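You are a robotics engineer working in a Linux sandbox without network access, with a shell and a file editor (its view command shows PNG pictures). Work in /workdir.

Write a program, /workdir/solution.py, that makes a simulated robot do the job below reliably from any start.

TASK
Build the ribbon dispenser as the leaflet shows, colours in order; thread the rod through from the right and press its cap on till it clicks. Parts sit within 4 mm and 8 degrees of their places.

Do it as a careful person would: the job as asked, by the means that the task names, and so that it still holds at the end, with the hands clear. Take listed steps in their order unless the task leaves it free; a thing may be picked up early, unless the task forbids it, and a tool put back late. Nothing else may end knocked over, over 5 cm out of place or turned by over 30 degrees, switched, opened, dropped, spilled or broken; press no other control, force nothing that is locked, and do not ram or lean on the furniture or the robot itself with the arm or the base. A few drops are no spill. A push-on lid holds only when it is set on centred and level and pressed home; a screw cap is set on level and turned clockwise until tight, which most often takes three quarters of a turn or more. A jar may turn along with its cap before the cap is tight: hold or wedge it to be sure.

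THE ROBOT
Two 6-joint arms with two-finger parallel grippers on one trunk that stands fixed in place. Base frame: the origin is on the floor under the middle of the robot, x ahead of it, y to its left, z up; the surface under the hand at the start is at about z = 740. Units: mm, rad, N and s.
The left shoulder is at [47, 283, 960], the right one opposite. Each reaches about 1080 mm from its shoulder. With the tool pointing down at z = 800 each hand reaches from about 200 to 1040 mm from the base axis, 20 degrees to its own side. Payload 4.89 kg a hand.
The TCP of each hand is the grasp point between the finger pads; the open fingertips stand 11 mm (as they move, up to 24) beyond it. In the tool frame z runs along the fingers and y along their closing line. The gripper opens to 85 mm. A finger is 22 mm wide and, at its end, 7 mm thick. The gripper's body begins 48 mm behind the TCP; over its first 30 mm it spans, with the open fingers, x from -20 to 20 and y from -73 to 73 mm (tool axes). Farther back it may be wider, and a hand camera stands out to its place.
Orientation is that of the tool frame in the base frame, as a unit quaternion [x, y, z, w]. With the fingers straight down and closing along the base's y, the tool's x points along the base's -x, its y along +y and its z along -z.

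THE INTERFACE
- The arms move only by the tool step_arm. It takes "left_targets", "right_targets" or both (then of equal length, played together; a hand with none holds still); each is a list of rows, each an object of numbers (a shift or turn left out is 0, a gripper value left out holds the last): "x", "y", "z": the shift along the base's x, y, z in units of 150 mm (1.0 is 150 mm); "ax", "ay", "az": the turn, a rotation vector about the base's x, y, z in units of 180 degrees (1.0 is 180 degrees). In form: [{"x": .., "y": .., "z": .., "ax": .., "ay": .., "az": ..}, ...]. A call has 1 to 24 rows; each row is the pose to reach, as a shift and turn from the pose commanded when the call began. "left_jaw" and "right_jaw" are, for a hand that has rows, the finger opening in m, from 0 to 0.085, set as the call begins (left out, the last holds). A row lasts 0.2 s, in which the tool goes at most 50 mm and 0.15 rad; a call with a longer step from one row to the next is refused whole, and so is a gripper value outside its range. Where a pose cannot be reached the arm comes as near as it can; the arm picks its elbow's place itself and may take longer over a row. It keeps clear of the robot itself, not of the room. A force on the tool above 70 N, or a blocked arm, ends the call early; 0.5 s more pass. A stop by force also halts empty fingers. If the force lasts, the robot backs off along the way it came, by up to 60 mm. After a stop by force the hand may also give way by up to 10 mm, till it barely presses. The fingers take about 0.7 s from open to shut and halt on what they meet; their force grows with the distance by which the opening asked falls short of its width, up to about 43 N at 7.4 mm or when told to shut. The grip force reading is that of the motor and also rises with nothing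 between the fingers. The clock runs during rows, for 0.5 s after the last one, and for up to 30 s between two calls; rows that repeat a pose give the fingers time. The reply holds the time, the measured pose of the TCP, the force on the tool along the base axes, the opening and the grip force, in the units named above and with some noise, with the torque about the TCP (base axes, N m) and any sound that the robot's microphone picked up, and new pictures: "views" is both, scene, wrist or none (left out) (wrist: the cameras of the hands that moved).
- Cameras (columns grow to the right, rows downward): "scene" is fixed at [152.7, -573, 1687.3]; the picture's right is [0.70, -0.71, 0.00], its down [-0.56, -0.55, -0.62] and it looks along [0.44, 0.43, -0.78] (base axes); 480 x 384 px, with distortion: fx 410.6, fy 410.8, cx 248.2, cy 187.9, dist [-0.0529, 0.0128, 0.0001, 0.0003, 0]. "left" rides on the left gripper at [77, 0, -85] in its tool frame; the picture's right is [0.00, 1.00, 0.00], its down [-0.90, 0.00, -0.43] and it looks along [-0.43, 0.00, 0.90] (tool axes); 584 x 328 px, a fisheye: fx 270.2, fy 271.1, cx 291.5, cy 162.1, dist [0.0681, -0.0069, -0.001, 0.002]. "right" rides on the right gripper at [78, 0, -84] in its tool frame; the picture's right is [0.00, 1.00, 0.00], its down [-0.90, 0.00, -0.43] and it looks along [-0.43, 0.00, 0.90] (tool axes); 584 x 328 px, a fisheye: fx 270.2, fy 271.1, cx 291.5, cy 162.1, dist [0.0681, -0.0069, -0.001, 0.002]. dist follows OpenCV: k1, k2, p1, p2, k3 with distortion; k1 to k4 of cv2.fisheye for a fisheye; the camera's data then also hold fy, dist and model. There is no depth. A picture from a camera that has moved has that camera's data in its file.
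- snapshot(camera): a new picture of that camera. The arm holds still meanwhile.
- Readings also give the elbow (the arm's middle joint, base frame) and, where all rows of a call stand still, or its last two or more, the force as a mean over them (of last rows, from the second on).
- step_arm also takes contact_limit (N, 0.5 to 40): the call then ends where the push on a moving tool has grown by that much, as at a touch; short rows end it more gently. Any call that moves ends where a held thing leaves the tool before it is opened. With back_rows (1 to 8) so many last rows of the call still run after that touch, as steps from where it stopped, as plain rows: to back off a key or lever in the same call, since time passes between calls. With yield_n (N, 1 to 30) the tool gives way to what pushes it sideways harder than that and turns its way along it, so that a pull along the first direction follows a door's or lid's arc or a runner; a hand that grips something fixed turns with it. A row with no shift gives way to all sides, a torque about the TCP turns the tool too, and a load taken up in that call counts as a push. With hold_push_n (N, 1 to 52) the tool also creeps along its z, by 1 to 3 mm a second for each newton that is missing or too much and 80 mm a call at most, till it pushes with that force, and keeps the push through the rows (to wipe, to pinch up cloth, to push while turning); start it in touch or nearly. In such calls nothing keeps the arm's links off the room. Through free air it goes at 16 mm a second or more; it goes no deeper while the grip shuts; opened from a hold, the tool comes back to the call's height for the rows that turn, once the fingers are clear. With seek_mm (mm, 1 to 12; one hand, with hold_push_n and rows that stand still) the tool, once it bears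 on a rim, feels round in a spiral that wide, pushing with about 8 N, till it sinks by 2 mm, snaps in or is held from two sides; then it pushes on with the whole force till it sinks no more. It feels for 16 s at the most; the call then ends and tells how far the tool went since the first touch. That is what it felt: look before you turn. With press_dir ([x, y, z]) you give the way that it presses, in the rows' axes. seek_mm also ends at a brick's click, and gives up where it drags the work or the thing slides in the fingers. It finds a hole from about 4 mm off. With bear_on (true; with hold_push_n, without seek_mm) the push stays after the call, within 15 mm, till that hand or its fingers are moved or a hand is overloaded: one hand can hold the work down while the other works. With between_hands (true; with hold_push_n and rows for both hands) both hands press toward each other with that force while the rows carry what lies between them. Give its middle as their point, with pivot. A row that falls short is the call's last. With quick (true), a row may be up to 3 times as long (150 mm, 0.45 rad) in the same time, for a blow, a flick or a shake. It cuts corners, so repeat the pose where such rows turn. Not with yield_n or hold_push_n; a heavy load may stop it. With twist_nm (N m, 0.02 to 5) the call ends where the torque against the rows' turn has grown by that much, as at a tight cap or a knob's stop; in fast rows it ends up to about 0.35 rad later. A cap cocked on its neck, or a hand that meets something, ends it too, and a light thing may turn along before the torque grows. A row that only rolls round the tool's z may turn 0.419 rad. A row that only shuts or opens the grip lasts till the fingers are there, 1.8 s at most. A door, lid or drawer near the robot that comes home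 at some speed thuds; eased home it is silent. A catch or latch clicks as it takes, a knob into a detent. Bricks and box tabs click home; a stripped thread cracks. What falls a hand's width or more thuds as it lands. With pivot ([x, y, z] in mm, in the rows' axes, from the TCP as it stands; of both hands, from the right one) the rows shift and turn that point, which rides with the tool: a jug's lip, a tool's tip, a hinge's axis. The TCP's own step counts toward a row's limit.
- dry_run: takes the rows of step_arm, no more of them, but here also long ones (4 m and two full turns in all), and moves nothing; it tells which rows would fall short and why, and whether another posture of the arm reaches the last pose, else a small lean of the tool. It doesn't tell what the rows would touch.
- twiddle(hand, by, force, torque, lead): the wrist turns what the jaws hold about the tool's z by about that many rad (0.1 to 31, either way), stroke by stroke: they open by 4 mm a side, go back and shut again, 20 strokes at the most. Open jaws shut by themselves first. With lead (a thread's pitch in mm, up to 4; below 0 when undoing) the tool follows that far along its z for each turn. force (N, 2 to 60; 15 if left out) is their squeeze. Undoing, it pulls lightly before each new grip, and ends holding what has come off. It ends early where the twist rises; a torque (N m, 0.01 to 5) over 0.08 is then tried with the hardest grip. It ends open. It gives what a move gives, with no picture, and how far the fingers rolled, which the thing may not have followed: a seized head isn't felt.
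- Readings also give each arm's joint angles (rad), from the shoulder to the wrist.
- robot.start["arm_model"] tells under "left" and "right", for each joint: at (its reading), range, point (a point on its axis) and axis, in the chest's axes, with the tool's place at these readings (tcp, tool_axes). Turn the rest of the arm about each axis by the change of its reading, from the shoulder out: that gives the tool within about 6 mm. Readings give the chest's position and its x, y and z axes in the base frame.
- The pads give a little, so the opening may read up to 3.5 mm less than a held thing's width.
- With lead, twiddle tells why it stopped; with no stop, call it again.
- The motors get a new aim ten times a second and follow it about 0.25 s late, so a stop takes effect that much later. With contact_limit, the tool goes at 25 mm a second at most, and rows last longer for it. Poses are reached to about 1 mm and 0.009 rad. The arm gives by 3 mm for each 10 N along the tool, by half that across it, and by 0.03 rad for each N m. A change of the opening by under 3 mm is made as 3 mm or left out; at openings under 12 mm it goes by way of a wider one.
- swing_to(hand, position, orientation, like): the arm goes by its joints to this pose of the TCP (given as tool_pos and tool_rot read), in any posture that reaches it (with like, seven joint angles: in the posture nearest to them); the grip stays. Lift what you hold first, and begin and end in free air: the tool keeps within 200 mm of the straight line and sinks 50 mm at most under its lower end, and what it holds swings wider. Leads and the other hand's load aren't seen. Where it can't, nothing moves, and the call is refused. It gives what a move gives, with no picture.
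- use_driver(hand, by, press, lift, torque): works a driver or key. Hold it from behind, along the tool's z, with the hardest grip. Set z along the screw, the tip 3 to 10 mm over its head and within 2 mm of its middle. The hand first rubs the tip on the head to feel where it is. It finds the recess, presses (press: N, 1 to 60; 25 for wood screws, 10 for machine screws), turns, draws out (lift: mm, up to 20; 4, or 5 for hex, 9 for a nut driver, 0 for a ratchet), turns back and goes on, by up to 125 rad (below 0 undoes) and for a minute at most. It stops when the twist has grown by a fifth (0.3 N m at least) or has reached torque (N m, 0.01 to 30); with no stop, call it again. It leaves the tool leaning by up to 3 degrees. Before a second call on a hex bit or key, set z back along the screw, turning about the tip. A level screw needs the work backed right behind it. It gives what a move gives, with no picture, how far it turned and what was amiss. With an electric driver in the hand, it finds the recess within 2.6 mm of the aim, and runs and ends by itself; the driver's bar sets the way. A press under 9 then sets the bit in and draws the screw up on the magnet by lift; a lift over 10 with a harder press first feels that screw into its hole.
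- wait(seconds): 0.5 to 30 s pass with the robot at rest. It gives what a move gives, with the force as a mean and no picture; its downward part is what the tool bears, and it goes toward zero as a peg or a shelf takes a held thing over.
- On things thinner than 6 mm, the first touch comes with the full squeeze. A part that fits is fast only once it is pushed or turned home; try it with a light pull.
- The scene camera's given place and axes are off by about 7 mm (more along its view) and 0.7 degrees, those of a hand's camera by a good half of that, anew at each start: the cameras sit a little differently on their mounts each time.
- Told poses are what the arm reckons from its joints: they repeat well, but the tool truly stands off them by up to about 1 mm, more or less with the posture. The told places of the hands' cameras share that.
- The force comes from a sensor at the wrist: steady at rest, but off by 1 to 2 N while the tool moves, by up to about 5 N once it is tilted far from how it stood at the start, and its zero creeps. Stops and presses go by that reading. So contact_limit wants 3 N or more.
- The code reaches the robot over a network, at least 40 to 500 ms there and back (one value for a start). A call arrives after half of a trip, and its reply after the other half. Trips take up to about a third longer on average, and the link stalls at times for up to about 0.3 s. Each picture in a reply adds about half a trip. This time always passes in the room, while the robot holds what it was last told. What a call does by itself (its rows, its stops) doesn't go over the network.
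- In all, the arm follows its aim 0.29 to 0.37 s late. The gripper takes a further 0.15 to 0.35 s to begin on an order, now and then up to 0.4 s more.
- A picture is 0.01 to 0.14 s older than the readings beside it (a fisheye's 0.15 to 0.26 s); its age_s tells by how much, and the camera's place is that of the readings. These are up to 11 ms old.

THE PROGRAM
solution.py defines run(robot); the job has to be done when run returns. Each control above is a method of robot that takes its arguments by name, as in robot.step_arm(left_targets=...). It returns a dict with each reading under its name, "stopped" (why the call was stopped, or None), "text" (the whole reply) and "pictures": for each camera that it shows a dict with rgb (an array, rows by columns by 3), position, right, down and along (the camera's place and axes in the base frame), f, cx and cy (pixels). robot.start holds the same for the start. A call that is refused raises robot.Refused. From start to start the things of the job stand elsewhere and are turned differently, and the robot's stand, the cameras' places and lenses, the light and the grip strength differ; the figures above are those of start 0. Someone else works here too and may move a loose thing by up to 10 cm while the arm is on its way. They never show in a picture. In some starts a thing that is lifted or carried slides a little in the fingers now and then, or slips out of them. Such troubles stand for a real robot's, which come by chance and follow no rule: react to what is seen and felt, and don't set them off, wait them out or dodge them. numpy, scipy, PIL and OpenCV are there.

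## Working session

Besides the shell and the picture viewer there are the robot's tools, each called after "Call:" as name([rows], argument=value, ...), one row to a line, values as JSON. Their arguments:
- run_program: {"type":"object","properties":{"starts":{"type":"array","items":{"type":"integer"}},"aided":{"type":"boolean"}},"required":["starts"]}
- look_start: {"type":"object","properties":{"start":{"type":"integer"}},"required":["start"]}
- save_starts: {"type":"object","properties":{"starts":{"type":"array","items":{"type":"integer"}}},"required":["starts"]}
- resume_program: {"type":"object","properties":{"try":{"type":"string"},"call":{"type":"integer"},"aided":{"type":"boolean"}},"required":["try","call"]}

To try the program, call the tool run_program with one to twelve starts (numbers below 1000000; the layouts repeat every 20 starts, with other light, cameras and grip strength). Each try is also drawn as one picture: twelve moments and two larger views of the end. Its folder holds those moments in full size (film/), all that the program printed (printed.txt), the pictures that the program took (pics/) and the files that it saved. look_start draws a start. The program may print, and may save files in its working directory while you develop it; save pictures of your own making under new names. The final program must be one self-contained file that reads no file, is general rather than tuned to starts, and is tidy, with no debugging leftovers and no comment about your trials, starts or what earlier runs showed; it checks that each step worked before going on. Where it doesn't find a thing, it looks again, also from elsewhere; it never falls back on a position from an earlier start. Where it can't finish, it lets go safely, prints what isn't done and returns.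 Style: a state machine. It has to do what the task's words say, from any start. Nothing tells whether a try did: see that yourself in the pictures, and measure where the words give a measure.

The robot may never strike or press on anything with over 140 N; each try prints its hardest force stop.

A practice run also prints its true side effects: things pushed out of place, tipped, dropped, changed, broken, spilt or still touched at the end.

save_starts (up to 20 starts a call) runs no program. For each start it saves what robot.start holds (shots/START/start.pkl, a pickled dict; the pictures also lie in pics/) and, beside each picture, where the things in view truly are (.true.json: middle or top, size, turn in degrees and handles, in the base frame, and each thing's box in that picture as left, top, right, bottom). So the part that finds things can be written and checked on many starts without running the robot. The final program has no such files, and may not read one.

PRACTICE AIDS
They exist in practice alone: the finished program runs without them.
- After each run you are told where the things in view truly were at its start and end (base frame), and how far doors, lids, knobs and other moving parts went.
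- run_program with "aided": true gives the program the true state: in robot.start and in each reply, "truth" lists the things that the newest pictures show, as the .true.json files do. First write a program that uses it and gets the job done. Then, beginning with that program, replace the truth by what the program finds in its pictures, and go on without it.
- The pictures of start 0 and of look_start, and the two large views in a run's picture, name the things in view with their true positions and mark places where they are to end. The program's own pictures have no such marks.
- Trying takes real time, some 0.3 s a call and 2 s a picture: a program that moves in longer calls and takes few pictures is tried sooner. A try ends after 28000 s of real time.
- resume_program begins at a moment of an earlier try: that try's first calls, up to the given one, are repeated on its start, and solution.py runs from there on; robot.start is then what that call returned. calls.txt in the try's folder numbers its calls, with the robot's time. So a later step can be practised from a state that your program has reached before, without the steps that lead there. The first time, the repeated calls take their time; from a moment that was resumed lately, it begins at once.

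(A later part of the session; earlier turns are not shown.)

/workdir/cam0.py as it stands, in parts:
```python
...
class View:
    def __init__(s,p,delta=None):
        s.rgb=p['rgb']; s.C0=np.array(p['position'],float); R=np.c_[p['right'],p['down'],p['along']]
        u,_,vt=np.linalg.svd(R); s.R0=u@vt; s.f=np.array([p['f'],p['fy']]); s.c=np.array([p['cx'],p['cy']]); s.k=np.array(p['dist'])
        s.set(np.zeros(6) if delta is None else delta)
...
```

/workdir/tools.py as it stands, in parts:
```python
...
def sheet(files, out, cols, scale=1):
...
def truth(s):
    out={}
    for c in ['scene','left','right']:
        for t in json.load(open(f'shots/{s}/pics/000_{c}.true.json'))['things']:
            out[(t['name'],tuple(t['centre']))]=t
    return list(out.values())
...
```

```bash
mkdir -p /workdir/src; cd /workdir; cat > src/a_geometry.py <<'E'
"""Builds the ribbon dispenser of the leaflet with two arms and their hand cameras.

Lengths are in mm, angles in degrees unless a name says otherwise, poses are 4 x 4 matrices.
"""
from functools import lru_cache

import cv2
import numpy as np
from scipy.ndimage import gaussian_filter1d
from scipy.spatial.transform import Rotation

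# ====================================================================== geometry

X, Y, Z = np.eye(3)
EYE = np.eye(4)


def pose(position=(0, 0, 0), rotation=np.eye(3)):
    result = np.eye(4)
    result[:3, :3], result[:3, 3] = rotation, position
    return result


def shift(x=0.0, y=0.0, z=0.0):
    return pose((x, y, z))


def turn(axis, degrees):
    return twist(np.r_[0, 0, 0, np.asarray(axis) * np.radians(degrees)])


def twist(step):
    """The pose of a shift and a rotation vector (rad)."""
    return pose(step[:3], Rotation.from_rotvec(step[3:]).as_matrix())


def untwist(frame):
    return np.r_[frame[:3, 3], Rotation.from_matrix(frame[:3, :3]).as_rotvec()]


def flat(x, y, z, yaw):
    return shift(x, y, z) @ turn(Z, yaw)


def inverse(frame):
    return pose(-frame[:3, :3].T @ frame[:3, 3], frame[:3, :3].T)


def carry(frame, points):
    return np.asarray(points, float) @ frame[:3, :3].T + frame[:3, 3]


def unit(vectors):
    return vectors / (np.linalg.norm(vectors, axis=-1, keepdims=True) + 1e-12)


def angle_between(a, b):
    return np.degrees(np.arccos(np.clip(unit(a) @ unit(b), -1, 1)))


def yaw_of(frame):
    return np.degrees(np.arctan2(frame[1, 0], frame[0, 0]))


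def wrap(degrees):
    return (degrees + 180) % 360 - 180


def apart(a, b):
    """Distance and angle between two poses."""
    step = untwist(inverse(a) @ b)
    return np.linalg.norm(step[:3]), np.degrees(np.linalg.norm(step[3:]))


def swing(a, b):
    """The smallest rotation that takes direction a to direction b."""
    return turn(unit(np.cross(a, b)), angle_between(a, b))


def ramp(values, low, high):
    return np.clip((values - low) / (high - low), 0, 1)


def rectangle(x0, x1, y0, y1):
    return np.array([[x0, y0], [x1, y0], [x1, y1], [x0, y1]], float)


def arc(radius, start=0.0, sweep=360.0, centre=(0, 0)):
    count = int(sweep / (9 if radius > 15 else 15))
    angles = np.radians(start + np.linspace(0, sweep, count + 1))
    points = np.c_[np.cos(angles), np.sin(angles)] * radius + centre
    return points[:-1] if sweep == 360 else points


class Solid:
    """A convex solid between two outlines that lie at two heights of a frame."""

    def __init__(self, outline, low, high, frame=EYE, top=None):
        count = len(outline)
        lower = carry(frame, np.c_[outline, np.full(count, low)])
        upper = carry(frame, np.c_[outline if top is None else top, np.full(count, high)])
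        self.corners = np.r_[lower, upper]
        self.middle = self.corners.mean(0)
        self.radius = np.linalg.norm(self.corners - self.middle, axis=1).max()
        sides = unit(np.cross(np.roll(lower, -1, 0) - lower, upper - lower))
        sides *= np.sign(((lower - self.middle) * sides).sum(1))[:, None]
        up = frame[:3, 2]
        self.normals = np.r_[sides, [-up, up]]
        self.offsets = (self.corners @ self.normals.T).max(0)
        self.edges = []
        for i in range(count):
            j = (i + 1) % count
            self.edges += [(lower[i], lower[j], sides[i], -up), (upper[i], upper[j], sides[i], up),
                           (lower[i], upper[i], sides[i], sides[i - 1])]

    def distance(self, points):
        """How far points lie outside, at least; negative inside."""
        return (points @ self.normals.T - self.offsets).max(-1)

    def hides(self, points, eye, margin):
        """Which points the solid, grown by a margin, hides from an eye."""
        height = points @ self.normals.T - self.offsets - margin
        rate = (eye - points) @ self.normals.T
        rate = np.where(abs(rate) < 1e-9, 1e-9, rate)
        crossing = -height / rate
        enter = np.where(rate < 0, crossing, 0).max(1)
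        leave = np.where(rate > 0, crossing, 1).min(1)
        return np.maximum(enter, 0) < np.minimum(leave, 1)


def box(x0, x1, y0, y1, z0, z1):
    return Solid(rectangle(x0, x1, y0, y1), z0, z1)


def marking(outline, height, frame=EYE, facing=1):
    """The edges of a flat outline on a face: a slot, a hole or a label."""
    points, normal = carry(frame, np.c_[outline, np.full(len(outline), height)]), facing * frame[:3, 2]
    return [(a, b, normal, normal) for a, b in zip(points, np.roll(points, -1, 0))]


class Shape:
    """Convex solids, with points strung along the edges that a picture can show."""

    def __init__(self, solids, markings=(), step=3.0, unseen=()):
        self.solids = list(solids) + list(unseen)
        rows = []
        edges = [(edge, False) for solid in solids for edge in solid.edges] + [(edge, True) for edge in markings]
        for (a, b, left, right), drawn in edges:
            count = max(1, int(round(np.linalg.norm(b - a) / step)))
            sharp = drawn or left @ right < 0.6
            rows += [np.r_[a + (b - a) * (k + 0.5) / count, unit(b - a), left, right, sharp] for k in range(count)]
        rows = np.array(rows)
        self.points, self.tangents, self.left, self.right = np.split(rows[:, :12], 4, axis=1)
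        self.sharp = rows[:, 12] > 0
        self.corners = np.concatenate([solid.corners for solid in self.solids])
        self.skin = np.r_[self.corners, self.points[self.sharp]]
        self.middle = (self.corners.min(0) + self.corners.max(0)) / 2
        self.radius = np.linalg.norm(self.corners - self.middle, axis=1).max()

    def outline(self, eye):
        """Which edge points face an eye as a contour or as a crease."""
        sight = unit(eye - self.points)
        left, right = (sight * self.left).sum(1), (sight * self.right).sum(1)
        contour = (left > 0) != (right > 0)
        crease = self.sharp & (np.minimum(left, right) > 0.15)
        return (contour | crease) & (abs((sight * self.tangents).sum(1)) < 0.97)

    def hides(self, points, eye, margin):
        hidden = np.zeros(len(points), bool)
        way = unit(eye - points)
        for solid in self.solids:
            near = np.linalg.norm(np.cross(solid.middle - points, way), axis=1) < solid.radius + 2 * abs(margin)
            near &= ~hidden
            if near.any():
                hidden[near] = solid.hides(points[near], eye, margin)
        return hidden

    def distance(self, points, limit=40.0):
        """The least distance of points from the shape, up to a limit."""
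        for solid in self.solids:
            near = np.linalg.norm(points - solid.middle, axis=1) < solid.radius + limit
            if near.any():
                limit = min(limit, solid.distance(points[near]).min())
        return limit


def room_between(shape_a, pose_a, shape_b, pose_b, limit=40.0):
    """About how far apart two shapes are, up to a limit; negative where they overlap."""
    b_in_a = inverse(pose_a) @ pose_b
    if np.linalg.norm(carry(b_in_a, shape_b.middle) - shape_a.middle) > shape_a.radius + shape_b.radius + limit:
        return limit
    limit = shape_a.distance(carry(b_in_a, shape_b.skin), limit)
    return shape_b.distance(carry(inverse(b_in_a), shape_a.skin), limit)


E
cat > src/b_shapes.py <<'E'
# ====================================================================== the things of the job

TABLE_Z = 740.0
BOARD_TOP = 14.0
BASE_TOP = 22.0
SLOT_DEPTH = 10.0
SLOT_Y = 8.0
HOLE_HEIGHT = 38.5
AXIS_HEIGHT = BASE_TOP - SLOT_DEPTH + HOLE_HEIGHT
END_X = 82.0
DIVIDER_XS = (-48.0, -16.0, 16.0, 48.0)
ROLL_XS = {"white": -64.0, "green": -32.0, "red": 0.0, "yellow": 32.0, "purple": 64.0}
PEG_X, PEG_Y = 88.0, -42.0
ROD_SHAFT, ROD_HEAD = 186.0, 16.0
ALONG_X = pose(rotation=np.array([Y, Z, X]).T)

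# Where the parts wait, in the frames of their boards.
END_PLATE_STANDS = ((-19.5, 5.0), (-80.5, 5.0))
DIVIDER_STANDS = ((80.7, 85.0), (26.9, 85.0), (-26.9, 85.0), (-80.7, 85.0))
ROD_STAND = (0.0, -102.0)


def plate_shape(thickness, width, height, bore):
    """Origin in the middle of the foot, x across the faces, z up."""
    outline = np.r_[[[width / 2, 0]], arc(width / 2, 0, 180, (0, height - width / 2)), [[-width / 2, 0]]]
    hole = arc(bore / 2, centre=(0, HOLE_HEIGHT))
    holes = [edge for side in (-1, 1) for edge in marking(hole, side * thickness / 2, ALONG_X, side)]
    return Shape([Solid(outline, -thickness / 2, thickness / 2, ALONG_X)], holes, 2.5)


def base_shape():
    """Origin under the middle, x toward the rod's head, the pegs at -y."""
    slots = [(x, 2.6, 20.8) for x in DIVIDER_XS] + [(x, 4.6, 25.8) for x in (-END_X, END_X)]
    lines = [edge for x, half_x, half_y in slots
             for edge in marking(rectangle(x - half_x, x + half_x, SLOT_Y - half_y, SLOT_Y + half_y), BASE_TOP)]
    pegs = [Solid(arc(2.5, centre=(x, PEG_Y))[::2], BASE_TOP, BASE_TOP + 14) for x in (-PEG_X, PEG_X)]
    wedges = [Solid(np.array([[11, 0], [23.5, 0], [23.5, 7]]) * [side, 1] + [SLOT_Y, BASE_TOP], x - 12, x + 12, ALONG_X)
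              for x in ROLL_XS.values() for side in (-1, 1)]
    return Shape([box(-105, 105, -55, 55, 0, BASE_TOP)] + pegs, lines, unseen=wedges)


def roll_shape():
    """Origin in the middle, z along the bore."""
    rings = [edge for side in (-1, 1) for radius in (20.0, 5.5)
             for edge in marking(arc(radius), side * 12.5, facing=side)]
    return Shape([Solid(arc(28.5), -12.5, 12.5)], rings, 2.5)


def rod_shape():
    """Origin where the shaft leaves the head, x toward the head."""
    taper = Solid(arc(1.0), -ROD_SHAFT, 8 - ROD_SHAFT, ALONG_X, top=arc(4.0))
    shaft = Solid(arc(4.0), 8 - ROD_SHAFT, 0, ALONG_X)
    return Shape([taper, shaft, Solid(arc(11.0), 0, ROD_HEAD, ALONG_X)], step=2.5)


def guide_shape():
    """Origin under the middle, x along the bar, z along the teeth."""
    teeth = [box(x - 1.6, x + 1.6, -4, 4, 12, 26) for x in (-80, -48, -16, 16, 48, 80)]
    holes = [edge for x in (-PEG_X, PEG_X) for edge in marking(arc(3.0, centre=(x, 0))[::2], 12)]
    return Shape([box(-98, 98, -8, 8, 0, 12)] + teeth, holes, 2.5)


BOARD = Shape([box(-115, 115, -130, 130, 0, BOARD_TOP)], step=4.0)
CRADLES = Shape([box(x - 5, x + 5, -113, -91, BOARD_TOP, 30) for x in (-56, 56)])
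LEAFLET = Shape([Solid(np.array([[0, 0], [195, 0], [135, 268]]), -212, 212, ALONG_X)], step=12.0)
BASE = base_shape()
END_PLATE = plate_shape(8.0, 50.0, 63.5, 9.5)
DIVIDER = plate_shape(4.0, 40.0, 58.5, 12.0)
ROLL = roll_shape()
ROD = rod_shape()
CAP = Shape([Solid(arc(11.0), -10, 10)], step=2.0)  # origin in the middle, open toward -z
GUIDE = guide_shape()


class Thing:
    """A thing of the job: its shape, and its pose on the table or in the tool frame of the hand that holds it."""

    def __init__(self, name, shape, place, seat=None):
        self.name, self.shape, self.place = name, shape, place
        self.seat = seat  # the pose it is to have in the frame of the dispenser's base
        self.parent = None  # the hand that holds it, or the thing that it rides on

    @property
    def pose(self):
        return self.place if self.parent is None else self.parent.pose @ self.place

    @property
    def middle(self):
        return carry(self.pose, self.shape.middle)

    def put(self, where, parent=None):
        self.parent = parent
        self.place = where if parent is None else inverse(parent.pose) @ where

    def attach(self, parent):
        self.put(self.pose, parent)


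# ====================================================================== the gripper

DOWN = turn(Y, 180)
CAMERA_IN_TOOL = pose((76.7, 0, -84.1), np.array([[0, 1, 0], [-0.903, 0, -0.43], [-0.43, 0, 0.903]]).T)


def finger_reach(gap):
    """How far the fingertips stand beyond the tool point at an opening."""
    return np.sqrt(57.5 ** 2 - (gap / 2 - 5.5) ** 2) - 33.7


@lru_cache(maxsize=None)
def gripper_shape(gap, with_camera=True):
    tip, half = finger_reach(gap), gap / 2
    solids = [box(-20, 20, -42, 42, -100, -48), Solid(arc(38.0)[::2], -200, -97), box(-56, -37, -22, 22, -122, -79)]
    for side in (-1, 1):
        finger = np.array([[half, tip], [half + 7, tip], [half + 14, tip - 38], [half, tip - 38]])
        links = np.array([[half + 3, tip - 36], [half + 24, tip - 36], [half + 36, tip - 50], [40, -85], [6, -60]])
        links = cv2.convexHull(links.astype(np.float32))[:, 0]
        solids += [Solid(finger * [side, 1], -11, 11, ALONG_X), Solid(links * [side, 1], -19, 19, ALONG_X)]
    if with_camera:
        solids.append(Solid(rectangle(-15, 15, -16, 16), -28, 0, CAMERA_IN_TOOL))
    return Shape(solids, step=5.0)


E
cat > src/c_vision.py <<'E'
# ====================================================================== pictures

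class Camera:
    """A hand's camera: how it truly sits on its mount, and the hue that the table has in it."""

    def __init__(self):
        self.mount = EYE
        self.table_hue = None


class View:
    """One fisheye picture, with the poses of its camera and of the tool that carries it."""

    def __init__(self, picture, camera, gap):
        self.camera, self.gap = camera, gap
        axes = Rotation.from_matrix(np.c_[picture["right"], picture["down"], picture["along"]]).as_matrix()
        self.told = pose(picture["position"], axes)
        self.tool = self.told @ inverse(CAMERA_IN_TOOL)
        self.focal = np.array([picture["f"], picture["fy"]])
        self.centre = np.array([picture["cx"], picture["cy"]])
        self.lens = np.r_[np.array(picture["dist"])[::-1], 1.0]
        self.rgb = np.asarray(picture["rgb"], np.float32)
        self.size = np.array(self.rgb.shape[1::-1])
        self.free = self.free_pixels()
        self.tones = self.tones_against_table()

    @property
    def pose(self):
        return self.told @ self.camera.mount

    def pixels(self, local):
        """Where points given in the camera's frame appear."""
        radius = np.hypot(local[..., 0], local[..., 1]) + 1e-12
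        angle = np.arctan2(radius, local[..., 2])
        return local[..., :2] * (angle * np.polyval(self.lens, angle ** 2) / radius)[..., None] * self.focal + self.centre

    def project(self, points):
        return self.pixels(carry(inverse(self.pose), points))

    def sample(self, image, pixels, how=cv2.INTER_LINEAR):
        pixels = pixels.astype(np.float32)
        return cv2.remap(image, pixels[..., 0], pixels[..., 1], how)

    def shows(self, pixels):
        return self.sample(self.free, pixels.reshape(-1, 1, 2)).reshape(pixels.shape[:-1]) > 0.99

    def free_pixels(self):
        """The part of the picture that neither the lens's rim nor the fingers cover."""
        columns, rows = np.meshgrid(np.arange(self.size[0]), np.arange(self.size[1]))
        free = (np.hypot(columns - self.centre[0], rows - self.centre[1]) < 1.08 * self.focal[0]).astype(np.uint8)
        to_camera = inverse(self.pose) @ self.tool
        for solid in gripper_shape(round(self.gap), False).solids[3:]:
            hull = cv2.convexHull(self.pixels(carry(to_camera, solid.corners)).astype(np.int32))
            cv2.fillConvexPoly(free, hull, 0)
        margin = 5 if self.camera.mount is not EYE else 21
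        free = cv2.erode(free, np.ones((margin, margin), np.uint8))
        free[:3], free[-3:], free[:, :3], free[:, -3:] = 0, 0, 0, 0
        return free.astype(np.float32)

    def tones_against_table(self):
        """Log brightness, log red/green and log green/blue, all zero for the table's wood."""
        red, green, blue = np.moveaxis(np.log(cv2.GaussianBlur(self.rgb, (0, 0), 0.7) + 8), -1, 0)
        tones = np.dstack([(red + green + blue) / 3, red - green, green - blue])
        values = tones[self.free > 0]
        if self.camera.table_hue is None:
            warm = values[(values[:, 2] > 0.12) & (values[:, 0] > np.median(values[:, 0]))]
            self.camera.table_hue = np.median(warm[:, 1:], axis=0)
        wood = values[np.linalg.norm(values[:, 1:] - self.camera.table_hue, axis=1) < 0.06]
        light = np.median(wood[:, 0]) if len(wood) > 2000 else np.percentile(values[:, 0], 75)
        return (tones - np.r_[light, self.camera.table_hue]).astype(np.float32)


# ====================================================================== fitting shapes to edges

class Edges:
    """The edge points of a thing that one view should show, and the picture's steps across them."""

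    STRIDE = 0.5

    def __init__(self, view, shape, where, blockers, width):
        self.view = view
        eye = view.pose[:3, 3]
        local_eye = carry(inverse(where), eye)
        chosen = np.flatnonzero(shape.outline(local_eye))
        chosen = chosen[~shape.hides(shape.points[chosen], local_eye, -0.3)]
        points = carry(where, shape.points[chosen])
        seen = view.shows(view.project(points)) if len(points) else np.zeros(0, bool)
        for other, other_pose in blockers:
            back = inverse(other_pose)
            seen[seen] = ~other.hides(carry(back, points[seen]), carry(back, eye), 0.8)
        self.points, tangents = shape.points[chosen[seen]], shape.tangents[chosen[seen]]
        self.count = len(self.points)
        if self.count:
            self.pixels = view.project(carry(where, self.points))
            along = unit(view.project(carry(where, self.points + 0.3 * tangents)) - self.pixels)
            self.normals = along[:, ::-1] * [1, -1]
            self.offsets = np.arange(-2 * width - 6, 2 * width + 7) * self.STRIDE
            self.steps = self.steps_across(along)

    def steps_across(self, along):
        """The size of the colour step at each offset, with hue counting more than brightness."""
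        lines = self.pixels[:, None] + self.offsets[:, None] * self.normals[:, None]
        colour = np.mean([self.view.sample(self.view.rgb, lines + k * along[:, None], cv2.INTER_CUBIC)
                          for k in (-1.4, 0, 1.4)], axis=0)
        slope = gaussian_filter1d(colour, 1.6, axis=1, order=1) / self.STRIDE
        level = gaussian_filter1d(colour, 8.0, axis=1) + 25
        change = slope / level
        brightness = change.mean(2)
        hue = np.linalg.norm(change - brightness[..., None], axis=2)
        return np.hypot(brightness, 2.0 * hue) * self.view.sample(self.view.free, lines)

    def motion(self, where):
        """Pixels across the edges per shift and turn of the thing (its frame), and per those of the camera."""
        to_camera = inverse(self.view.pose) @ where
        local = carry(to_camera, self.points)
        gradient = np.stack([((self.view.pixels(local + 0.05 * axis) - self.pixels) * self.normals).sum(1) / 0.05
                             for axis in np.eye(3)], axis=1)
        own = gradient @ to_camera[:3, :3]
        return np.c_[own, np.cross(self.points, own)], -np.c_[gradient, np.cross(local, gradient)]

    def ridges(self):
        """The steps that are stronger than their neighbours, rated from 0 to 1."""
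        steps = self.steps
        peaks = np.zeros_like(steps)
        peaks[:, 1:-1] = (steps[:, 1:-1] > steps[:, :-2]) & (steps[:, 1:-1] >= steps[:, 2:])
        return peaks * steps ** 2 / (steps ** 2 + 0.035 ** 2)

    def nearest(self, width):
        """For each point the offset of the step that most likely is its edge, and that step's rating."""
        ridges = self.ridges() * (abs(self.offsets) <= width)
        best = (ridges * np.exp(-0.5 * (self.offsets / (0.7 * width)) ** 2)).argmax(1).clip(1, len(self.offsets) - 2)
        rows = np.arange(self.count)
        before, at, after = (self.steps[rows, best + k] for k in (-1, 0, 1))
        fraction = np.clip(0.5 * (before - after) / (before - 2 * at + after - 1e-9), -1, 1)
        return self.offsets[best] + self.STRIDE * fraction, ridges[rows, best]


def spread(shifts, turns, frame=EYE):
    """A matrix whose columns are the one-sigma shifts and turns of a thing, along the axes of a frame in it."""
    axes, origin = frame[:3, :3], frame[:3, 3]
    columns = [np.r_[axis, 0, 0, 0] * size for axis, size in zip(axes.T, shifts)]
    columns += [np.r_[np.cross(origin, axis), axis] * np.radians(size) for axis, size in zip(axes.T, turns)]
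    return np.array([column for column in columns if column.any()]).T


class Fit:
    """The pose at which a shape's edges best lie on those of some pictures."""

    def __init__(self, views, shape, guess, freedom, blockers=()):
        self.views, self.shape, self.blockers = views, shape, blockers
        self.pose, self.freedom = guess, freedom
        self.moved = np.zeros(freedom.shape[1])
        self.score, self.count = 0.0, 0

    def edges(self, width):
        found = [Edges(view, self.shape, self.pose, self.blockers, width) for view in self.views]
        return [edges for edges in found if edges.count]

    def step(self, amounts):
        self.pose = self.pose @ twist(self.freedom @ amounts)
        self.moved += amounts

    def search(self, reach=1.0):
        """Random search, from blurred steps to sharp ones, over the poses that the freedom allows."""
        found = self.edges(24)
        if not found:
            return self
        rates = np.concatenate([edges.motion(self.pose)[0] for edges in found]) @ self.freedom / Edges.STRIDE
        ridges = np.concatenate([edges.ridges() for edges in found]).astype(np.float32)
        every = max(1, len(rates) // 300)
        rates, ridges = rates[::every], ridges[::every]
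        rows, length = np.arange(len(rates)), ridges.shape[1]
        random = np.random.default_rng(0)
        scale = np.sqrt((rates ** 2).mean(0)) + 1e-6
        trials = random.normal(size=(3000, len(scale))) * reach
        for blur in (5.0, 3.5, 2.5, 1.8, 1.4):
            soft = np.max([np.roll(ridges, k, 1) * np.exp(-0.5 * (k / blur) ** 2) for k in range(-10, 11)], axis=0)
            soft = soft - 0.7 * soft.mean(1, keepdims=True)
            soft[:, [0, -1]] = 0
            at = np.rint(trials @ rates.T + length // 2).astype(int).clip(0, length - 1)
            merit = soft[rows, at].mean(1) - 0.004 * ((trials + self.moved) ** 2).sum(1)
            best = trials[np.argsort(-merit)[:40]]
            jitter = random.normal(size=(1200, len(scale))) * np.minimum(0.5 * blur / scale, 0.5 * reach)
            trials = np.r_[best, np.tile(best, (30, 1)) + jitter]
        self.step(best[0])
        return self

    def refine(self, widths=(3, 2, 2), camera=None):
        """Robust least squares on the nearest steps; with a camera, its mount is solved for too."""
        for width in widths:
            found = self.edges(width)
            if not found:
                self.score, self.count = 0.0, 0
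                return self
            offsets, ratings = (np.concatenate(part) for part in zip(*(edges.nearest(width) for edges in found)))
            own, lens = (np.concatenate(part) for part in zip(*(edges.motion(self.pose) for edges in found)))
            rates, known = own @ self.freedom, self.moved
            if camera:
                rates = np.c_[rates, lens * MOUNT_SPREAD]
                known = np.r_[known, untwist(camera.mount) / MOUNT_SPREAD]
            amounts = np.zeros(len(known))
            for softness in np.linspace(width / 2, width / 5, 6):
                misses = offsets - rates @ amounts
                weights = 0.5 * ratings / (1 + (misses / softness) ** 2)
                stiffness = rates.T @ (rates * weights[:, None]) + np.eye(len(known))
                amounts = np.linalg.solve(stiffness, rates.T @ (weights * offsets) - known)
            self.step(amounts[:len(self.moved)])
            if camera:
                camera.mount = camera.mount @ twist(amounts[-6:] * MOUNT_SPREAD)
            self.score = float(np.mean(ratings * np.exp(-0.5 * (misses / 0.8) ** 2)))
            self.count = len(offsets)
        return self

    def solve(self):
        return self.search().search(0.4).refine()


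MOUNT_SPREAD = np.r_[3.0, 3.0, 5.0, np.radians([0.5, 0.5, 0.5])]


E
cat > dev.py <<'E'
import glob,pickle,numpy as np,cv2,time
from tools import sheet,truth
for _f in sorted(glob.glob('/workdir/src/*.py')): exec(compile(open(_f).read(),_f,'exec'))
SUR={0:'005_start0',**{s:f'006_start{s}' for s in (2,4,9,10,12,13,15,18)}}
def load(s):
    cams={h:Camera() for h in ('left','right')}; V={'left':{},'right':{}}; T={}
    for n in ('s0','s1','c0','c1','c2'):
        d=pickle.load(open(f'/workdir/runs/{SUR[s]}/{n}.pkl','rb'))
        for h in cams:
            V[h][n]=View(d[h]['pictures'][h],cams[h],85)
            for t in d[h]['truth']: T[(t['name'],tuple(t['centre']))]=t
    for t in truth(s): T[(t['name'],tuple(t['centre']))]=t
    out={}
    for t in T.values(): out.setdefault(t['name'],[]).append(t)
    return cams,V,out
def draw(v,items,sc=2,crop=None,blockers=(),free=False):
    im=v.rgb.copy()
    if free: im[v.free<.5]=im[v.free<.5]*.6+[0,0,100]
    im=cv2.resize(im.clip(0,255).astype(np.uint8),None,fx=sc,fy=sc,interpolation=cv2.INTER_CUBIC); U=[]
    for k,(sh,T) in enumerate(items):
        e=Edges(v,sh,T,list(blockers)+[it for j,it in enumerate(items) if j!=k],2)
        if not e.count: continue
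        o,r=e.nearest(2)
        for u,oo,rr in zip(e.pixels,o,r):
            c=tuple(int(a) for a in np.round((u+.5)*sc-.5)); col=(0,255,255) if rr>.4 and abs(oo)<.8 else (255,0,255)
            cv2.rectangle(im,c,(c[0]+(sc>2),c[1]+(sc>2)),col,-1)
        if k==0: U=e.pixels
    if crop is not None and len(U):
        m=((U.min(0)+U.max(0))/2*sc).astype(int); w,h=crop
        x0=int(np.clip(m[0]-w//2,0,im.shape[1]-w)); y0=int(np.clip(m[1]-h//2,0,im.shape[0]-h)); im=im[y0:y0+h,x0:x0+w]
    return im
E
cat > t3.py <<'E'
from dev import *
ims=[]
for s in SUR:
    cams,V,T=load(s)
    for h,n in (('left','divider board'),('right','ribbon board')):
        t=T[n][0]; t0=time.time()
        vs=list(V[h].values())
        f=Fit(vs,BOARD,flat(*t['centre'][:2],740,t['yaw'])@flat(3,-3,0,1),spread((6,6,0),(0,0,2))).search().refine((10,8,5,3,2,2),cams[h])
        m=untwist(cams[h].mount)
        print(s,h,cams[h].table_hue.round(2),'score %.2f'%f.score,f.count,(f.pose[:2,3]-t['centre'][:2]).round(1),round(yaw_of(f.pose)-t['yaw'],1),m[:3].round(1),np.degrees(m[3:]).round(2),'%.2fs'%(time.time()-t0))
        if s==2:
            v=vs[2]; v.free=v.free_pixels(); ims.append(draw(v,[(BOARD,f.pose)],1,free=True))
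sheet(ims,'v/a.png',2)
E
python t3.py
```

```text
0 left [0.15 0.22] score 0.85 1193 [0.2 0. ] -0.4 [-1.8 -0.9 -3.1] [-0.05  0.73 -0.16] 0.30s
0 right [0.14 0.2 ] score 0.86 1213 [-1.   0.2] -0.4 [ 0.5  6.2 -8.9] [-0.38  0.17  0.07] 0.22s
2 left [0.18 0.29] score 0.88 1126 [ 0.7 -0. ] -0.7 [ 0.9 -1.8 -2.5] [-0.14  0.    0.14] 0.26s
2 right [0.13 0.25] score 0.86 1114 [0.1 0.4] 0.1 [ 2.7 -1.5 -5.8] [-0.29  0.35  0.29] 0.21s
4 left [0.1  0.24] score 0.83 1217 [1.8 0.9] -0.1 [ 0.2  2.4 -3.7] [-0.43  0.12  0.14] 0.24s
4 right [0.13 0.27] score 0.85 1178 [-0.3  1. ] 0.3 [-0.6 -3.7 -6. ] [-0.19 -0.18 -0.13] 0.22s
9 left [0.02 0.23] score 0.76 1205 [ 0.4 -1. ] 0.5 [ 0.1  1.5 -4.1] [-0.28  0.13  0.27] 0.34s
9 right [0.08 0.24] score 0.87 1226 [ 0.4 -0.1] 0.6 [ -2.8   2.9 -11. ] [ 0.16  0.65 -0.02] 0.21s
10 left [0.14 0.33] score 0.82 1107 [ 0.3 -0.5] 0.3 [1.2 5.9 6. ] [ 0.27  0.53 -0.11] 0.22s
10 right [0.06 0.28] score 0.78 1070 [ 0.3 -0.8] 0.6 [ 1.9 -3.1  4.3] [ 0.18  0.27 -0.36] 0.20s
12 left [0.04 0.18] score 0.85 1168 [0.1 0.2] -0.4 [-3.8  2.7 10.2] [-0.17  0.38 -0.22] 0.22s
12 right [0.09 0.21] score 0.89 1192 [ 0.7 -0.7] -0.5 [ 7.3  0.8 -4. ] [-0.11  0.24  0.16] 0.21s
13 left [0.12 0.26] score 0.88 1199 [-0.1 -0.2] -0.1 [  1.1  -3.3 -10.3] [ 0.09 -0.15  0.29] 0.24s
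13 right [0.1  0.24] score 0.83 1183 [ 0.1 -1.5] 0.2 [-2.5 -1.6 -2.3] [-0.37  0.26  0.37] 0.21s
15 left [0.21 0.3 ] score 0.77 1215 [-1.1 -1.3] -0.4 [-4.7  0.  -5.8] [-0.25  0.26  0.07] 0.22s
15 right [0.18 0.28] score 0.79 1183 [ 0.9 -0.9] 0.0 [-1.1 -0.6  4.7] [ 0.03 -0.53  0.37] 0.22s
18 left [0.15 0.24] score 0.81 1219 [-0.3  1.9] 0.1 [-1.5  1.2 -6.2] [ 0.1  -0.03  0.03] 0.20s
18 right [0.1  0.25] score 0.92 1225 [0.3 1.4] 0.5 [-1.4  0.4 -2.5] [ 0.02  0.08 -0.24] 0.21s
```

View /workdir/v/a.png

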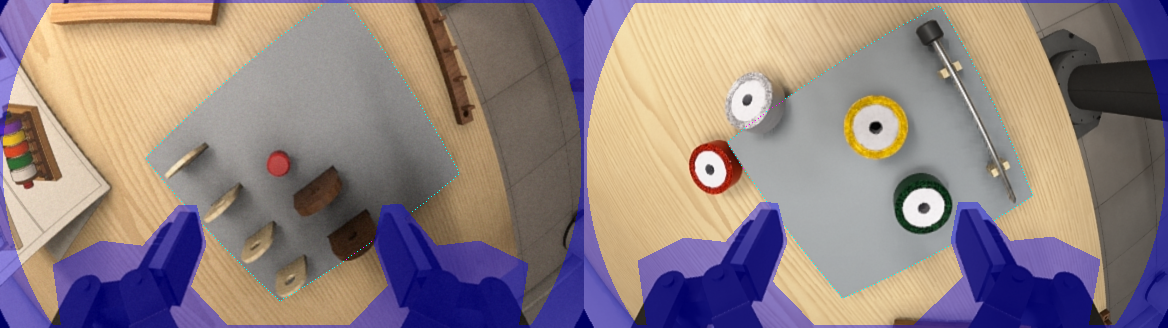

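```bash
cd /workdir; cat > t3.py <<'E'
from dev import *
ims=[]
for s in SUR:
    cams,V,T=load(s)
    for h,n in (('left','divider board'),('right','ribbon board')):
        t=T[n][0]
        vs=list(V[h].values())
        f=Fit(vs,BOARD,flat(*t['centre'][:2],740,t['yaw']),spread((6,6,0),(0,0,2))).search().refine((10,8,5,3,2,2),cams[h])
        v=vs[3]; row=[]
        for side in (-1,1):
            res=.16; tip=finger_reach(85)
            g=np.stack(np.meshgrid(np.arange(-16,16,res),np.arange(-16,14,res)),-1)
            P=np.dstack([np.full(g.shape[:2],11.),side*46+g[...,0],tip-8-g[...,1]-2])
            im=v.sample(v.rgb,v.project(carry(v.tool,P)),cv2.INTER_CUBIC).clip(0,255); im=(255*(im/255)**.6).astype(np.uint8)
            for y,z in [(42.5,tip),(49.5,tip),(42.5,tip-20),(49.5+7*20/38,tip-20)]:
                cv2.circle(im,(int((side*y-side*46+16)/res),int((tip-10-z+16)/res)),2,(255,0,0),-1)
            row.append(im)
        ims.append(np.hstack(row))
sheet(ims,'v/a.png',3)
E
python t3.py
```

```text
(no output)
```

View /workdir/v/a.png

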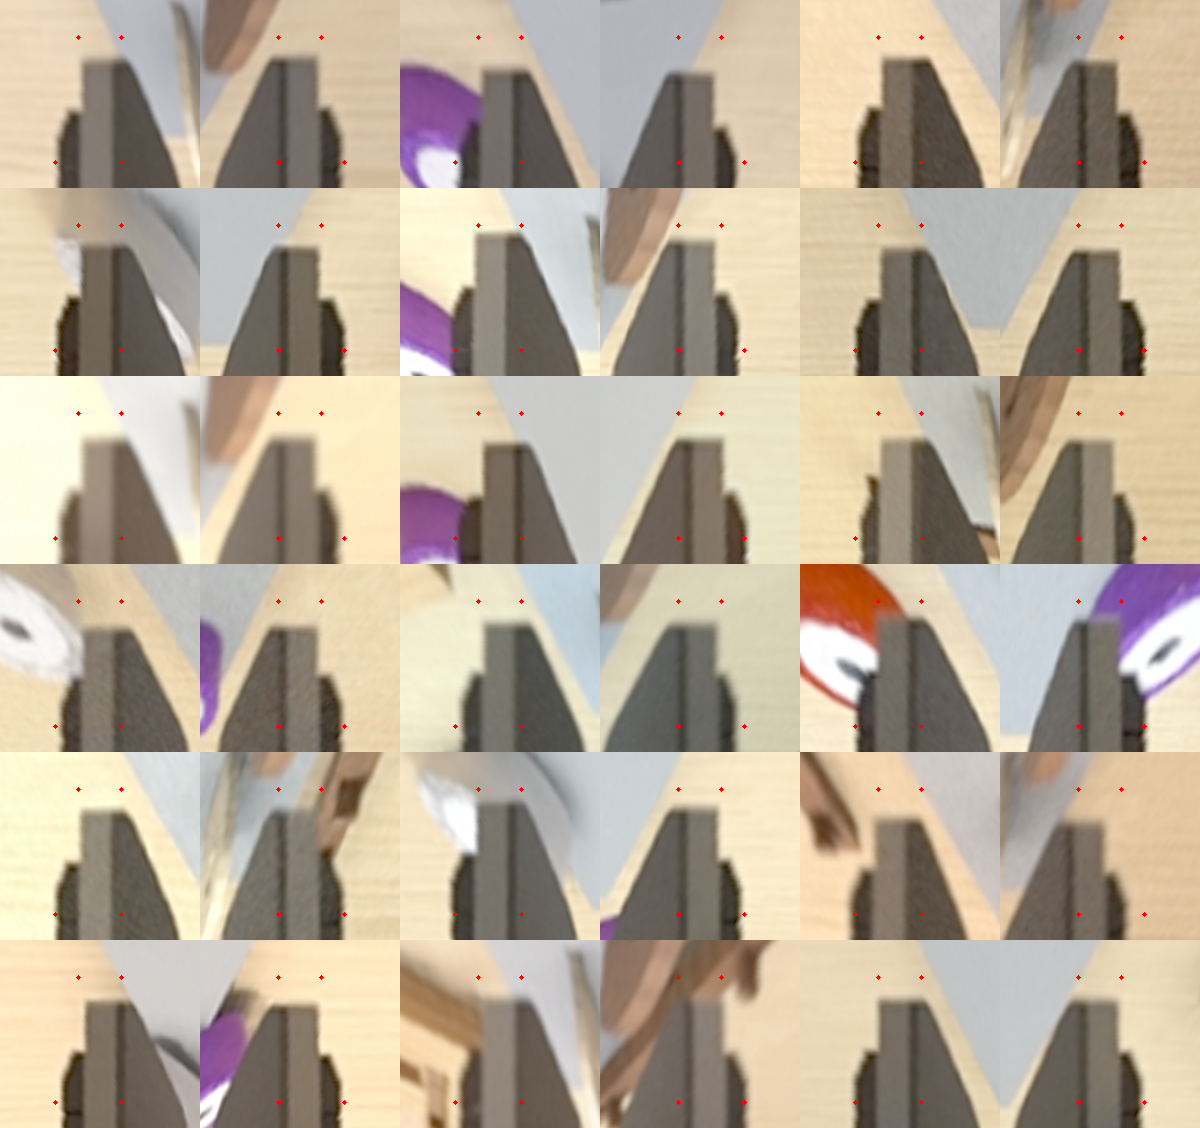

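```bash
cd /workdir; python - <<'E'
s=open('src/c_vision.py').read()
a=s.index('    def refine(self'); b=s.index('    def solve(self)')
s=s[:a]+'''    def refine(self, widths=(3, 2, 2), camera=None, fingers=False):
        """Robust least squares on the nearest steps; with a camera, its mount is solved for too."""
        for width in widths:
            found = self.edges(width)
            if not found:
                self.score, self.count = 0.0, 0
                return self
            own = len(self.moved)
            known = np.r_[self.moved, untwist(camera.mount) / MOUNT_SPREAD if camera else np.zeros(6),
                          np.zeros(6 * len(found))]
            blocks = []
            for index, edges in enumerate(found):
                of_thing, of_camera = edges.motion(self.pose)
                rates = np.zeros((edges.count, len(known)))
                rates[:, :own] = of_thing @ self.freedom
                rates[:, own:own + 6] = of_camera * MOUNT_SPREAD * bool(camera)
                rates[:, own + 6 * index + 6:own + 6 * index + 12] = of_camera * ARM_SPREAD * (len(found) > 1)
                blocks.append((rates, *edges.nearest(width)))
                if fingers:
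                    tips = Edges(edges.view, FINGERTIPS, edges.view.tool, (), width, masked=False)
                    rates = np.zeros((tips.count, len(known)))
                    rates[:, own:own + 6] = tips.motion(edges.view.tool)[1] * MOUNT_SPREAD
                    blocks.append((rates, *tips.nearest(width)))
            rates, offsets, ratings = (np.concatenate(part) for part in zip(*blocks))
            amounts = np.zeros(len(known))
            for softness in np.linspace(width / 2, width / 5, 6):
                weights = 2.0 * ratings / (1 + ((offsets - rates @ amounts) / softness) ** 2)
                stiffness = rates.T @ (rates * weights[:, None]) + np.eye(len(known))
                amounts = np.linalg.solve(stiffness, rates.T @ (weights * offsets) - known)
            self.step(amounts[:own])
            if camera:
                camera.mount = camera.mount @ twist(amounts[own:own + 6] * MOUNT_SPREAD)
            self.score = float(np.mean(ratings * np.exp(-0.5 * ((offsets - rates @ amounts) / 0.8) ** 2)))
            self.count = len(offsets)
        return self

'''+s[b:]
s=s.replace("MOUNT_SPREAD = np.r_[3.0, 3.0, 5.0, np.radians([0.5, 0.5, 0.5])]\n\n\n","")
s=s.replace("class Edges:","MOUNT_SPREAD = np.r_[3.0, 3.0, 6.0, np.radians([0.4, 0.4, 0.4])]\nARM_SPREAD = np.r_[0.4, 0.4, 0.4, np.radians([0.08, 0.08, 0.08])]\n\n\nclass Edges:")
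s=s.replace("def __init__(self, view, shape, where, blockers, width):\n        self.view = view","def __init__(self, view, shape, where, blockers, width, masked=True):\n        self.view = view")
s=s.replace("seen = view.shows(view.project(points)) if len(points) else np.zeros(0, bool)","seen = view.shows(view.project(points)) if masked and len(points) else np.ones(len(points), bool)")
s=s.replace("self.steps = self.steps_across(along)","self.steps = self.steps_across(along, masked)").replace("def steps_across(self, along):","def steps_across(self, along, masked):")
s=s.replace("* self.view.sample(self.view.free, lines)","* (self.view.sample(self.view.free, lines) if masked else 1)")
s=s.rstrip()+"\n\n\n"
open('src/c_vision.py','w').write(s)
s=open('src/b_shapes.py').read()
s=s.replace('''@lru_cache(maxsize=None)
def gripper_shape''','''def fingertip_shape(tip=6.7, inner=42.7, outer=49.0):
    """The contour that the open fingers' ends show to their own camera."""
    lines = []
    for side in (-1, 1):
        path = np.array([[11, outer, tip - 6], [11, outer, tip - 1], [11, outer - 1, tip], [11, inner + 1, tip],
                         [9, inner, tip], [-9, inner, tip]]) * [1, side, 1]
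        lines += [(a, b, -Z, -Z) for a, b in zip(path[::2], path[1::2])]
    return Shape([], lines, 1.0)


FINGERTIPS = fingertip_shape()


@lru_cache(maxsize=None)
def gripper_shape''')
open('src/b_shapes.py','w').write(s)
s=open('src/a_geometry.py').read()
s=s.replace("self.corners = np.concatenate([solid.corners for solid in self.solids])\n        self.skin = np.r_[self.corners, self.points[self.sharp]]\n        self.middle = (self.corners.min(0) + self.corners.max(0)) / 2\n        self.radius = np.linalg.norm(self.corners - self.middle, axis=1).max()",
"self.skin = np.concatenate([solid.corners for solid in self.solids] + [self.points[self.sharp]])\n        self.middle = (self.skin.min(0) + self.skin.max(0)) / 2\n        self.radius = np.linalg.norm(self.skin - self.middle, axis=1).max()")
open('src/a_geometry.py','w').write(s)
E
cat > t3.py <<'E'
from dev import *
import dev
rows=[]
F=fingertip_shape()
for s in SUR:
    cams,V,T=load(s)
    for h,n in (('left','divider board'),('right','ribbon board')):
        t=T[n][0]
        vs=list(V[h].values())
        f=Fit(vs,BOARD,flat(*t['centre'][:2],740,t['yaw']),spread((6,6,0),(0,0,2))).search().refine((10,8,5,3,2,2),cams[h])
        m0=untwist(cams[h].mount)
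        o=np.array([Edges(v,F,v.tool,(),4,False).nearest(4)[0] for v in vs]); o=np.median(o,0)
        g=[np.median(x) for x in np.split(o,[5,9,18,27,32,36,45])]
        rows.append(g)
        f.refine((4,3,2,2),cams[h],True); m=untwist(cams[h].mount)
        print(s,h,len(o),np.round(g,1),m0[:3].round(1),np.degrees(m0[3:]).round(2),'->',m[:3].round(1),np.degrees(m[3:]).round(2),(f.pose[:2,3]-t['centre'][:2]).round(1))
print(np.mean(rows,0).round(2),np.std(rows,0).round(2))
e=Edges(v,F,v.tool,(),4,False); print(e.normals[[2,7,13,22,29,34,40,50]].round(2))
E
python t3.py
```

```text
0 left 54 [-0.8  0.5  4.   3.6 -0.6 -0.5 -2.8 -2.6] [-0.9 -0.9 -3.1] [-0.03  0.6   0.  ] -> [-1.3  1.  -6.2] [0.2  0.66 0.1 ] [-0.6  0.1]
0 right 54 [-1.3 -1.5  3.4  3.2 -0.1  2.  -1.3 -1.3] [ 1.7  6.1 -8.9] [-0.39  0.02  0.04] -> [  1.    7.  -11.4] [-0.3   0.09 -0.04] [-1.5  0.3]
2 left 54 [-0.3  0.6  3.8  3.6 -0.3 -0.1 -2.8 -2.7] [ 1.2 -1.9 -2.7] [-0.15 -0.04  0.06] -> [ 0.9  0.2 -5.7] [ 0.11 -0.01  0.1 ] [-0.2  0.1]
2 right 54 [ 0.2  1.5  4.1  3.7 -1.6 -0.9 -1.9 -1.6] [ 3.5 -1.9 -6.1] [-0.31  0.26  0.4 ] -> [ 2.9  0.7 -8.9] [-0.02  0.27  0.25] [-0.7  0.7]
4 left 54 [-0.9  0.4 -0.5  3.9  0.7  0.1 -3.8 -3.6] [ 1.3  3.9 -3.9] [-0.18 -0.02 -0.12] -> [ 3.6  4.6 -4. ] [-0.15 -0.28  0.46] [1.7 1.4]
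4 right 54 [-0.4  0.2  3.5  3.3 -1.3 -0.1 -2.  -1.6] [-0.  -3.8 -6. ] [-0.21 -0.26 -0.19] -> [-0.7 -1.9 -8.5] [ 0.   -0.14 -0.13] [-0.9  0.9]
9 left 54 [-0.8 -0.9  2.7  2.4  0.9  0.6 -3.2 -2.9] [ 0.4  1.8 -4.1] [-0.25  0.08  0.24] -> [ 0.7  2.7 -7.1] [-0.17 -0.    0.25] [-0.6 -1.1]
9 right 54 [-0.2 -0.6  2.7  2.6 -1.7  0.4 -1.1 -1. ] [ -2.4   2.7 -11.1] [0.12 0.6  0.13] -> [ -3.    4.3 -12.7] [0.25 0.63 0.18] [ 0.3 -0.2]
10 left 54 [1.2 0.3 2.8 2.5 1.3 0.5 1.2 0. ] [1.5 5.5 5.7] [0.22 0.43 0.06] -> [0.3 5.3 4.8] [ 0.21  0.57 -0.19] [ 0.  -0.9]
10 right 54 [ 1.2  0.3  2.5  2.3 -0.2 -1.5  0.1 -3.7] [ 1.5 -3.9  4.1] [ 0.1   0.3  -0.47] -> [ 2.1 -1.6  1.4] [ 0.39  0.27 -0.28] [-0.6 -1.2]
12 left 54 [-2.6 -0.1 -1.4 -1.8 -0.4  0.4 -3.  -2.6] [-2.6  2.9 10.2] [-0.11  0.22 -0.17] -> [-1.1  2.8  9.9] [-0.13  0.05 -0.16] [-0.2  0.9]
12 right 54 [ 0.5  0.7  3.6  3.2 -0.6 -0.6 -2.6 -2.2] [ 7.6  1.2 -4. ] [-0.04  0.19  0.05] -> [ 7.8  3.2 -6.6] [0.12 0.12 0.1 ] [ 0.6 -0.8]
13 left 54 [ 0.2  0.5  2.9  2.5  0.2 -0.8 -3.4 -3.1] [  1.1  -3.4 -10.2] [ 0.05 -0.16  0.19] -> [  1.6  -1.7 -13.2] [ 0.18 -0.24  0.42] [-0.4 -0.1]
13 right 54 [ 0.6  1.6  3.7  3.1 -0.2 -1.  -3.6 -3.2] [-2.  -1.4 -2.2] [-0.36  0.22  0.26] -> [-1.9  0.9 -5.4] [-0.13  0.13  0.19] [-0.1 -1.5]
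15 left 54 [-0.3  0.   3.   2.7  0.3  0.2 -3.1 -2.8] [-2.5 -0.9 -5.9] [-0.38 -0.01 -0.05] -> [-2.5  0.8 -8.8] [-0.18 -0.03 -0.05] [-1.6 -1.2]
15 right 54 [ 0.   0.3  3.6  3.4  0.3  0.3 -3.9 -3.5] [-1.6 -0.9  4.6] [ 0.01 -0.46  0.32] -> [-1.5  0.8  1.5] [ 0.19 -0.5   0.32] [-0.1 -1. ]
18 left 54 [-0.9 -0.1  3.8  3.6 -1.5 -0.1 -1.4 -0.9] [-1.4  1.4 -6.3] [ 0.13 -0.09 -0.14] -> [-2.4  3.  -8.6] [ 0.29  0.05 -0.18] [-0.6  1.4]
18 right 54 [ 0.6  0.5  3.1  2.6 -0.8 -0.2 -2.7 -2.4] [-0.8  0.3 -2.6] [ 0.   -0.02 -0.16] -> [-0.9  2.3 -5. ] [ 0.2   0.01 -0.21] [-0.2  1.4]
[-0.21  0.23  2.85  2.79 -0.31 -0.06 -2.28 -2.32] [0.91 0.71 1.42 1.22 0.83 0.76 1.33 1.01]Traceback (most recent call last):
  File "/workdir/t3.py", line 18, in <module>
    e=Edges(v,F,v.tool,(),4,False); print(e.normals[[2,7,13,22,29,34,40,50]].round(2))
            ^
NameError: name 'v' is not defined. Did you mean: 'V'?
```

```bash
cd /workdir; python - <<'E'
s=open('src/b_shapes.py').read()
a=s.index('def fingertip_shape'); b=s.index('        lines += [(a, b, -Z')
s=s[:a]+'''def fingertip_shape(tip=9.5, inner=42.5, outer=50.4):
    """The contour that the open fingers' ends show to their own camera."""
    lines = []
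    for side in (-1, 1):
        path = np.array([[9, outer, tip - 6], [9, outer, tip - 1], [9, outer - 1, tip], [9, inner + 1, tip],
                         [7, inner, tip], [-7, inner, tip]]) * [1, side, 1]
'''+s[b:]
open('src/b_shapes.py','w').write(s)
s=open('t3.py').read().replace("[5,9,18,27,32,36,45]","[5,11,18,25,30,36,43]").replace("e=Edges(v,F,v.tool","v=vs[0];e=Edges(v,F,v.tool").replace("40,50]","40,47]")
open('t3.py','w').write(s)
E
python t3.py
```

```text
0 left 50 [-0.7  0.4  1.1  1.  -0.7 -0.4  0.1  0.1] [-0.9 -0.9 -3.1] [-0.03  0.6   0.  ] -> [-1.3 -0.8 -3.6] [-0.02  0.64  0.02] [0. 0.]
0 right 50 [-1.  -1.1  0.7  0.6 -0.3  1.7  1.2  1.2] [ 1.7  6.1 -8.9] [-0.39  0.02  0.04] -> [ 1.   5.4 -8.7] [-0.44  0.1  -0.13] [-1.   0.2]
2 left 50 [-0.1  0.4  0.9  0.8 -0.3  0.   0.   0. ] [ 1.2 -1.9 -2.7] [-0.15 -0.04  0.06] -> [ 0.8 -1.8 -3. ] [-0.14 -0.   -0.07] [ 0.5 -0. ]
2 right 50 [ 0.4  1.4  1.3  1.2 -1.4 -0.7  0.8  0.6] [ 3.5 -1.9 -6.1] [-0.31  0.26  0.4 ] -> [ 2.7 -1.3 -6.2] [-0.27  0.35  0.18] [0.  0.5]
4 left 50 [-0.6  0.6  1.4  1.4  0.6 -0.1 -1.  -0.9] [ 1.3  3.9 -3.9] [-0.18 -0.02 -0.12] -> [ 1.   4.  -5.2] [-0.17  0.03 -0.22] [1.3 1. ]
4 right 50 [-0.4 -0.1  0.7  0.6 -1.2  0.2  0.9  0.8] [-0.  -3.8 -6. ] [-0.21 -0.26 -0.19] -> [-0.5 -3.8 -5.8] [-0.21 -0.2  -0.19] [-0.   0.8]
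9 left 50 [-0.6 -0.8 -0.2 -0.1  0.8  0.5 -0.4 -0.4] [ 0.4  1.8 -4.1] [-0.25  0.08  0.24] -> [ 0.6  1.3 -4.4] [-0.28  0.05  0.32] [ 0.3 -1.1]
9 right 50 [-0.3 -0.5  0.3  0.2 -1.9  0.2  1.6  1.6] [ -2.4   2.7 -11.1] [0.12 0.6  0.13] -> [ -3.    2.7 -10.1] [0.11 0.66 0.23] [ 1.  -0.1]
10 left 50 [ 1.9  0.6 -0.5 -0.6  0.8  0.2 -1.4 -1.5] [1.5 5.5 5.7] [0.22 0.43 0.06] -> [2.  5.6 5.4] [ 0.24  0.39 -0.13] [ 0.4 -0.5]
10 right 50 [ 1.4 -0.1 -0.8 -0.7 -0.2 -0.9 -1.  -0.8] [ 1.5 -3.9  4.1] [ 0.1   0.3  -0.47] -> [ 2.2 -3.6  4.3] [ 0.1   0.22 -0.23] [ 0.3 -0.9]
12 left 50 [-2.2 -0.1  2.4  2.4 -1.1  0.4  0.6  0.7] [-2.6  2.9 10.2] [-0.11  0.22 -0.17] -> [-3.6  2.8  9.5] [-0.14  0.32 -0.18] [-0.2  0.1]
12 right 50 [ 1.   0.7  0.4  0.4 -0.3 -0.6 -0.  -0.1] [ 7.6  1.2 -4. ] [-0.04  0.19  0.05] -> [ 7.5  1.5 -4.1] [-0.02  0.2  -0.04] [ 1.  -0.8]
13 left 50 [ 0.2  0.3  0.2  0.1  0.3 -0.6 -0.8 -0.8] [  1.1  -3.4 -10.2] [ 0.05 -0.16  0.19] -> [  1.4  -3.3 -10.7] [ 0.05 -0.19  0.28] [ 0.  -0.1]
13 right 50 [ 0.5  1.5  0.8  0.8 -0.4 -0.7 -0.5 -0.5] [-2.  -1.4 -2.2] [-0.36  0.22  0.26] -> [-2.2 -0.8 -2.7] [-0.32  0.24  0.12] [ 0.6 -1.2]
15 left 50 [-0.4 -0.   0.3  0.2  0.1  0.3 -0.2 -0.1] [-2.5 -0.9 -5.9] [-0.38 -0.01 -0.05] -> [-2.6 -1.1 -6.1] [-0.39 -0.   -0.09] [-1.1 -1. ]
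15 right 50 [ 0.2  0.1  0.4  0.4 -0.   0.6 -0.6 -0.4] [-1.6 -0.9  4.6] [ 0.01 -0.46  0.32] -> [-1.6 -1.   4.2] [ 0.   -0.45  0.19] [ 0.6 -1.1]
18 left 50 [-0.9 -0.1  1.1  1.  -1.7 -0.1  1.4  1.3] [-1.4  1.4 -6.3] [ 0.13 -0.09 -0.14] -> [-2.2  1.5 -5.9] [ 0.14 -0.02 -0.08] [0.  1.3]
18 right 50 [ 0.7  0.5  0.2  0.  -1.  -0.2  0.3  0.3] [-0.8  0.3 -2.6] [ 0.   -0.02 -0.16] -> [-0.9  0.6 -2.3] [ 0.02  0.01 -0.24] [0.5 1.4]
[-0.06  0.2   0.59  0.54 -0.43 -0.01  0.06  0.06] [0.93 0.64 0.74 0.72 0.79 0.61 0.86 0.82]
[[-0.86 -0.51]
 [ 0.04 -1.  ]
 [ 0.98 -0.2 ]
 [ 0.98 -0.21]
 [-0.86  0.51]
 [ 0.03  1.  ]
 [ 0.98  0.22]
 [ 0.97  0.23]]
```

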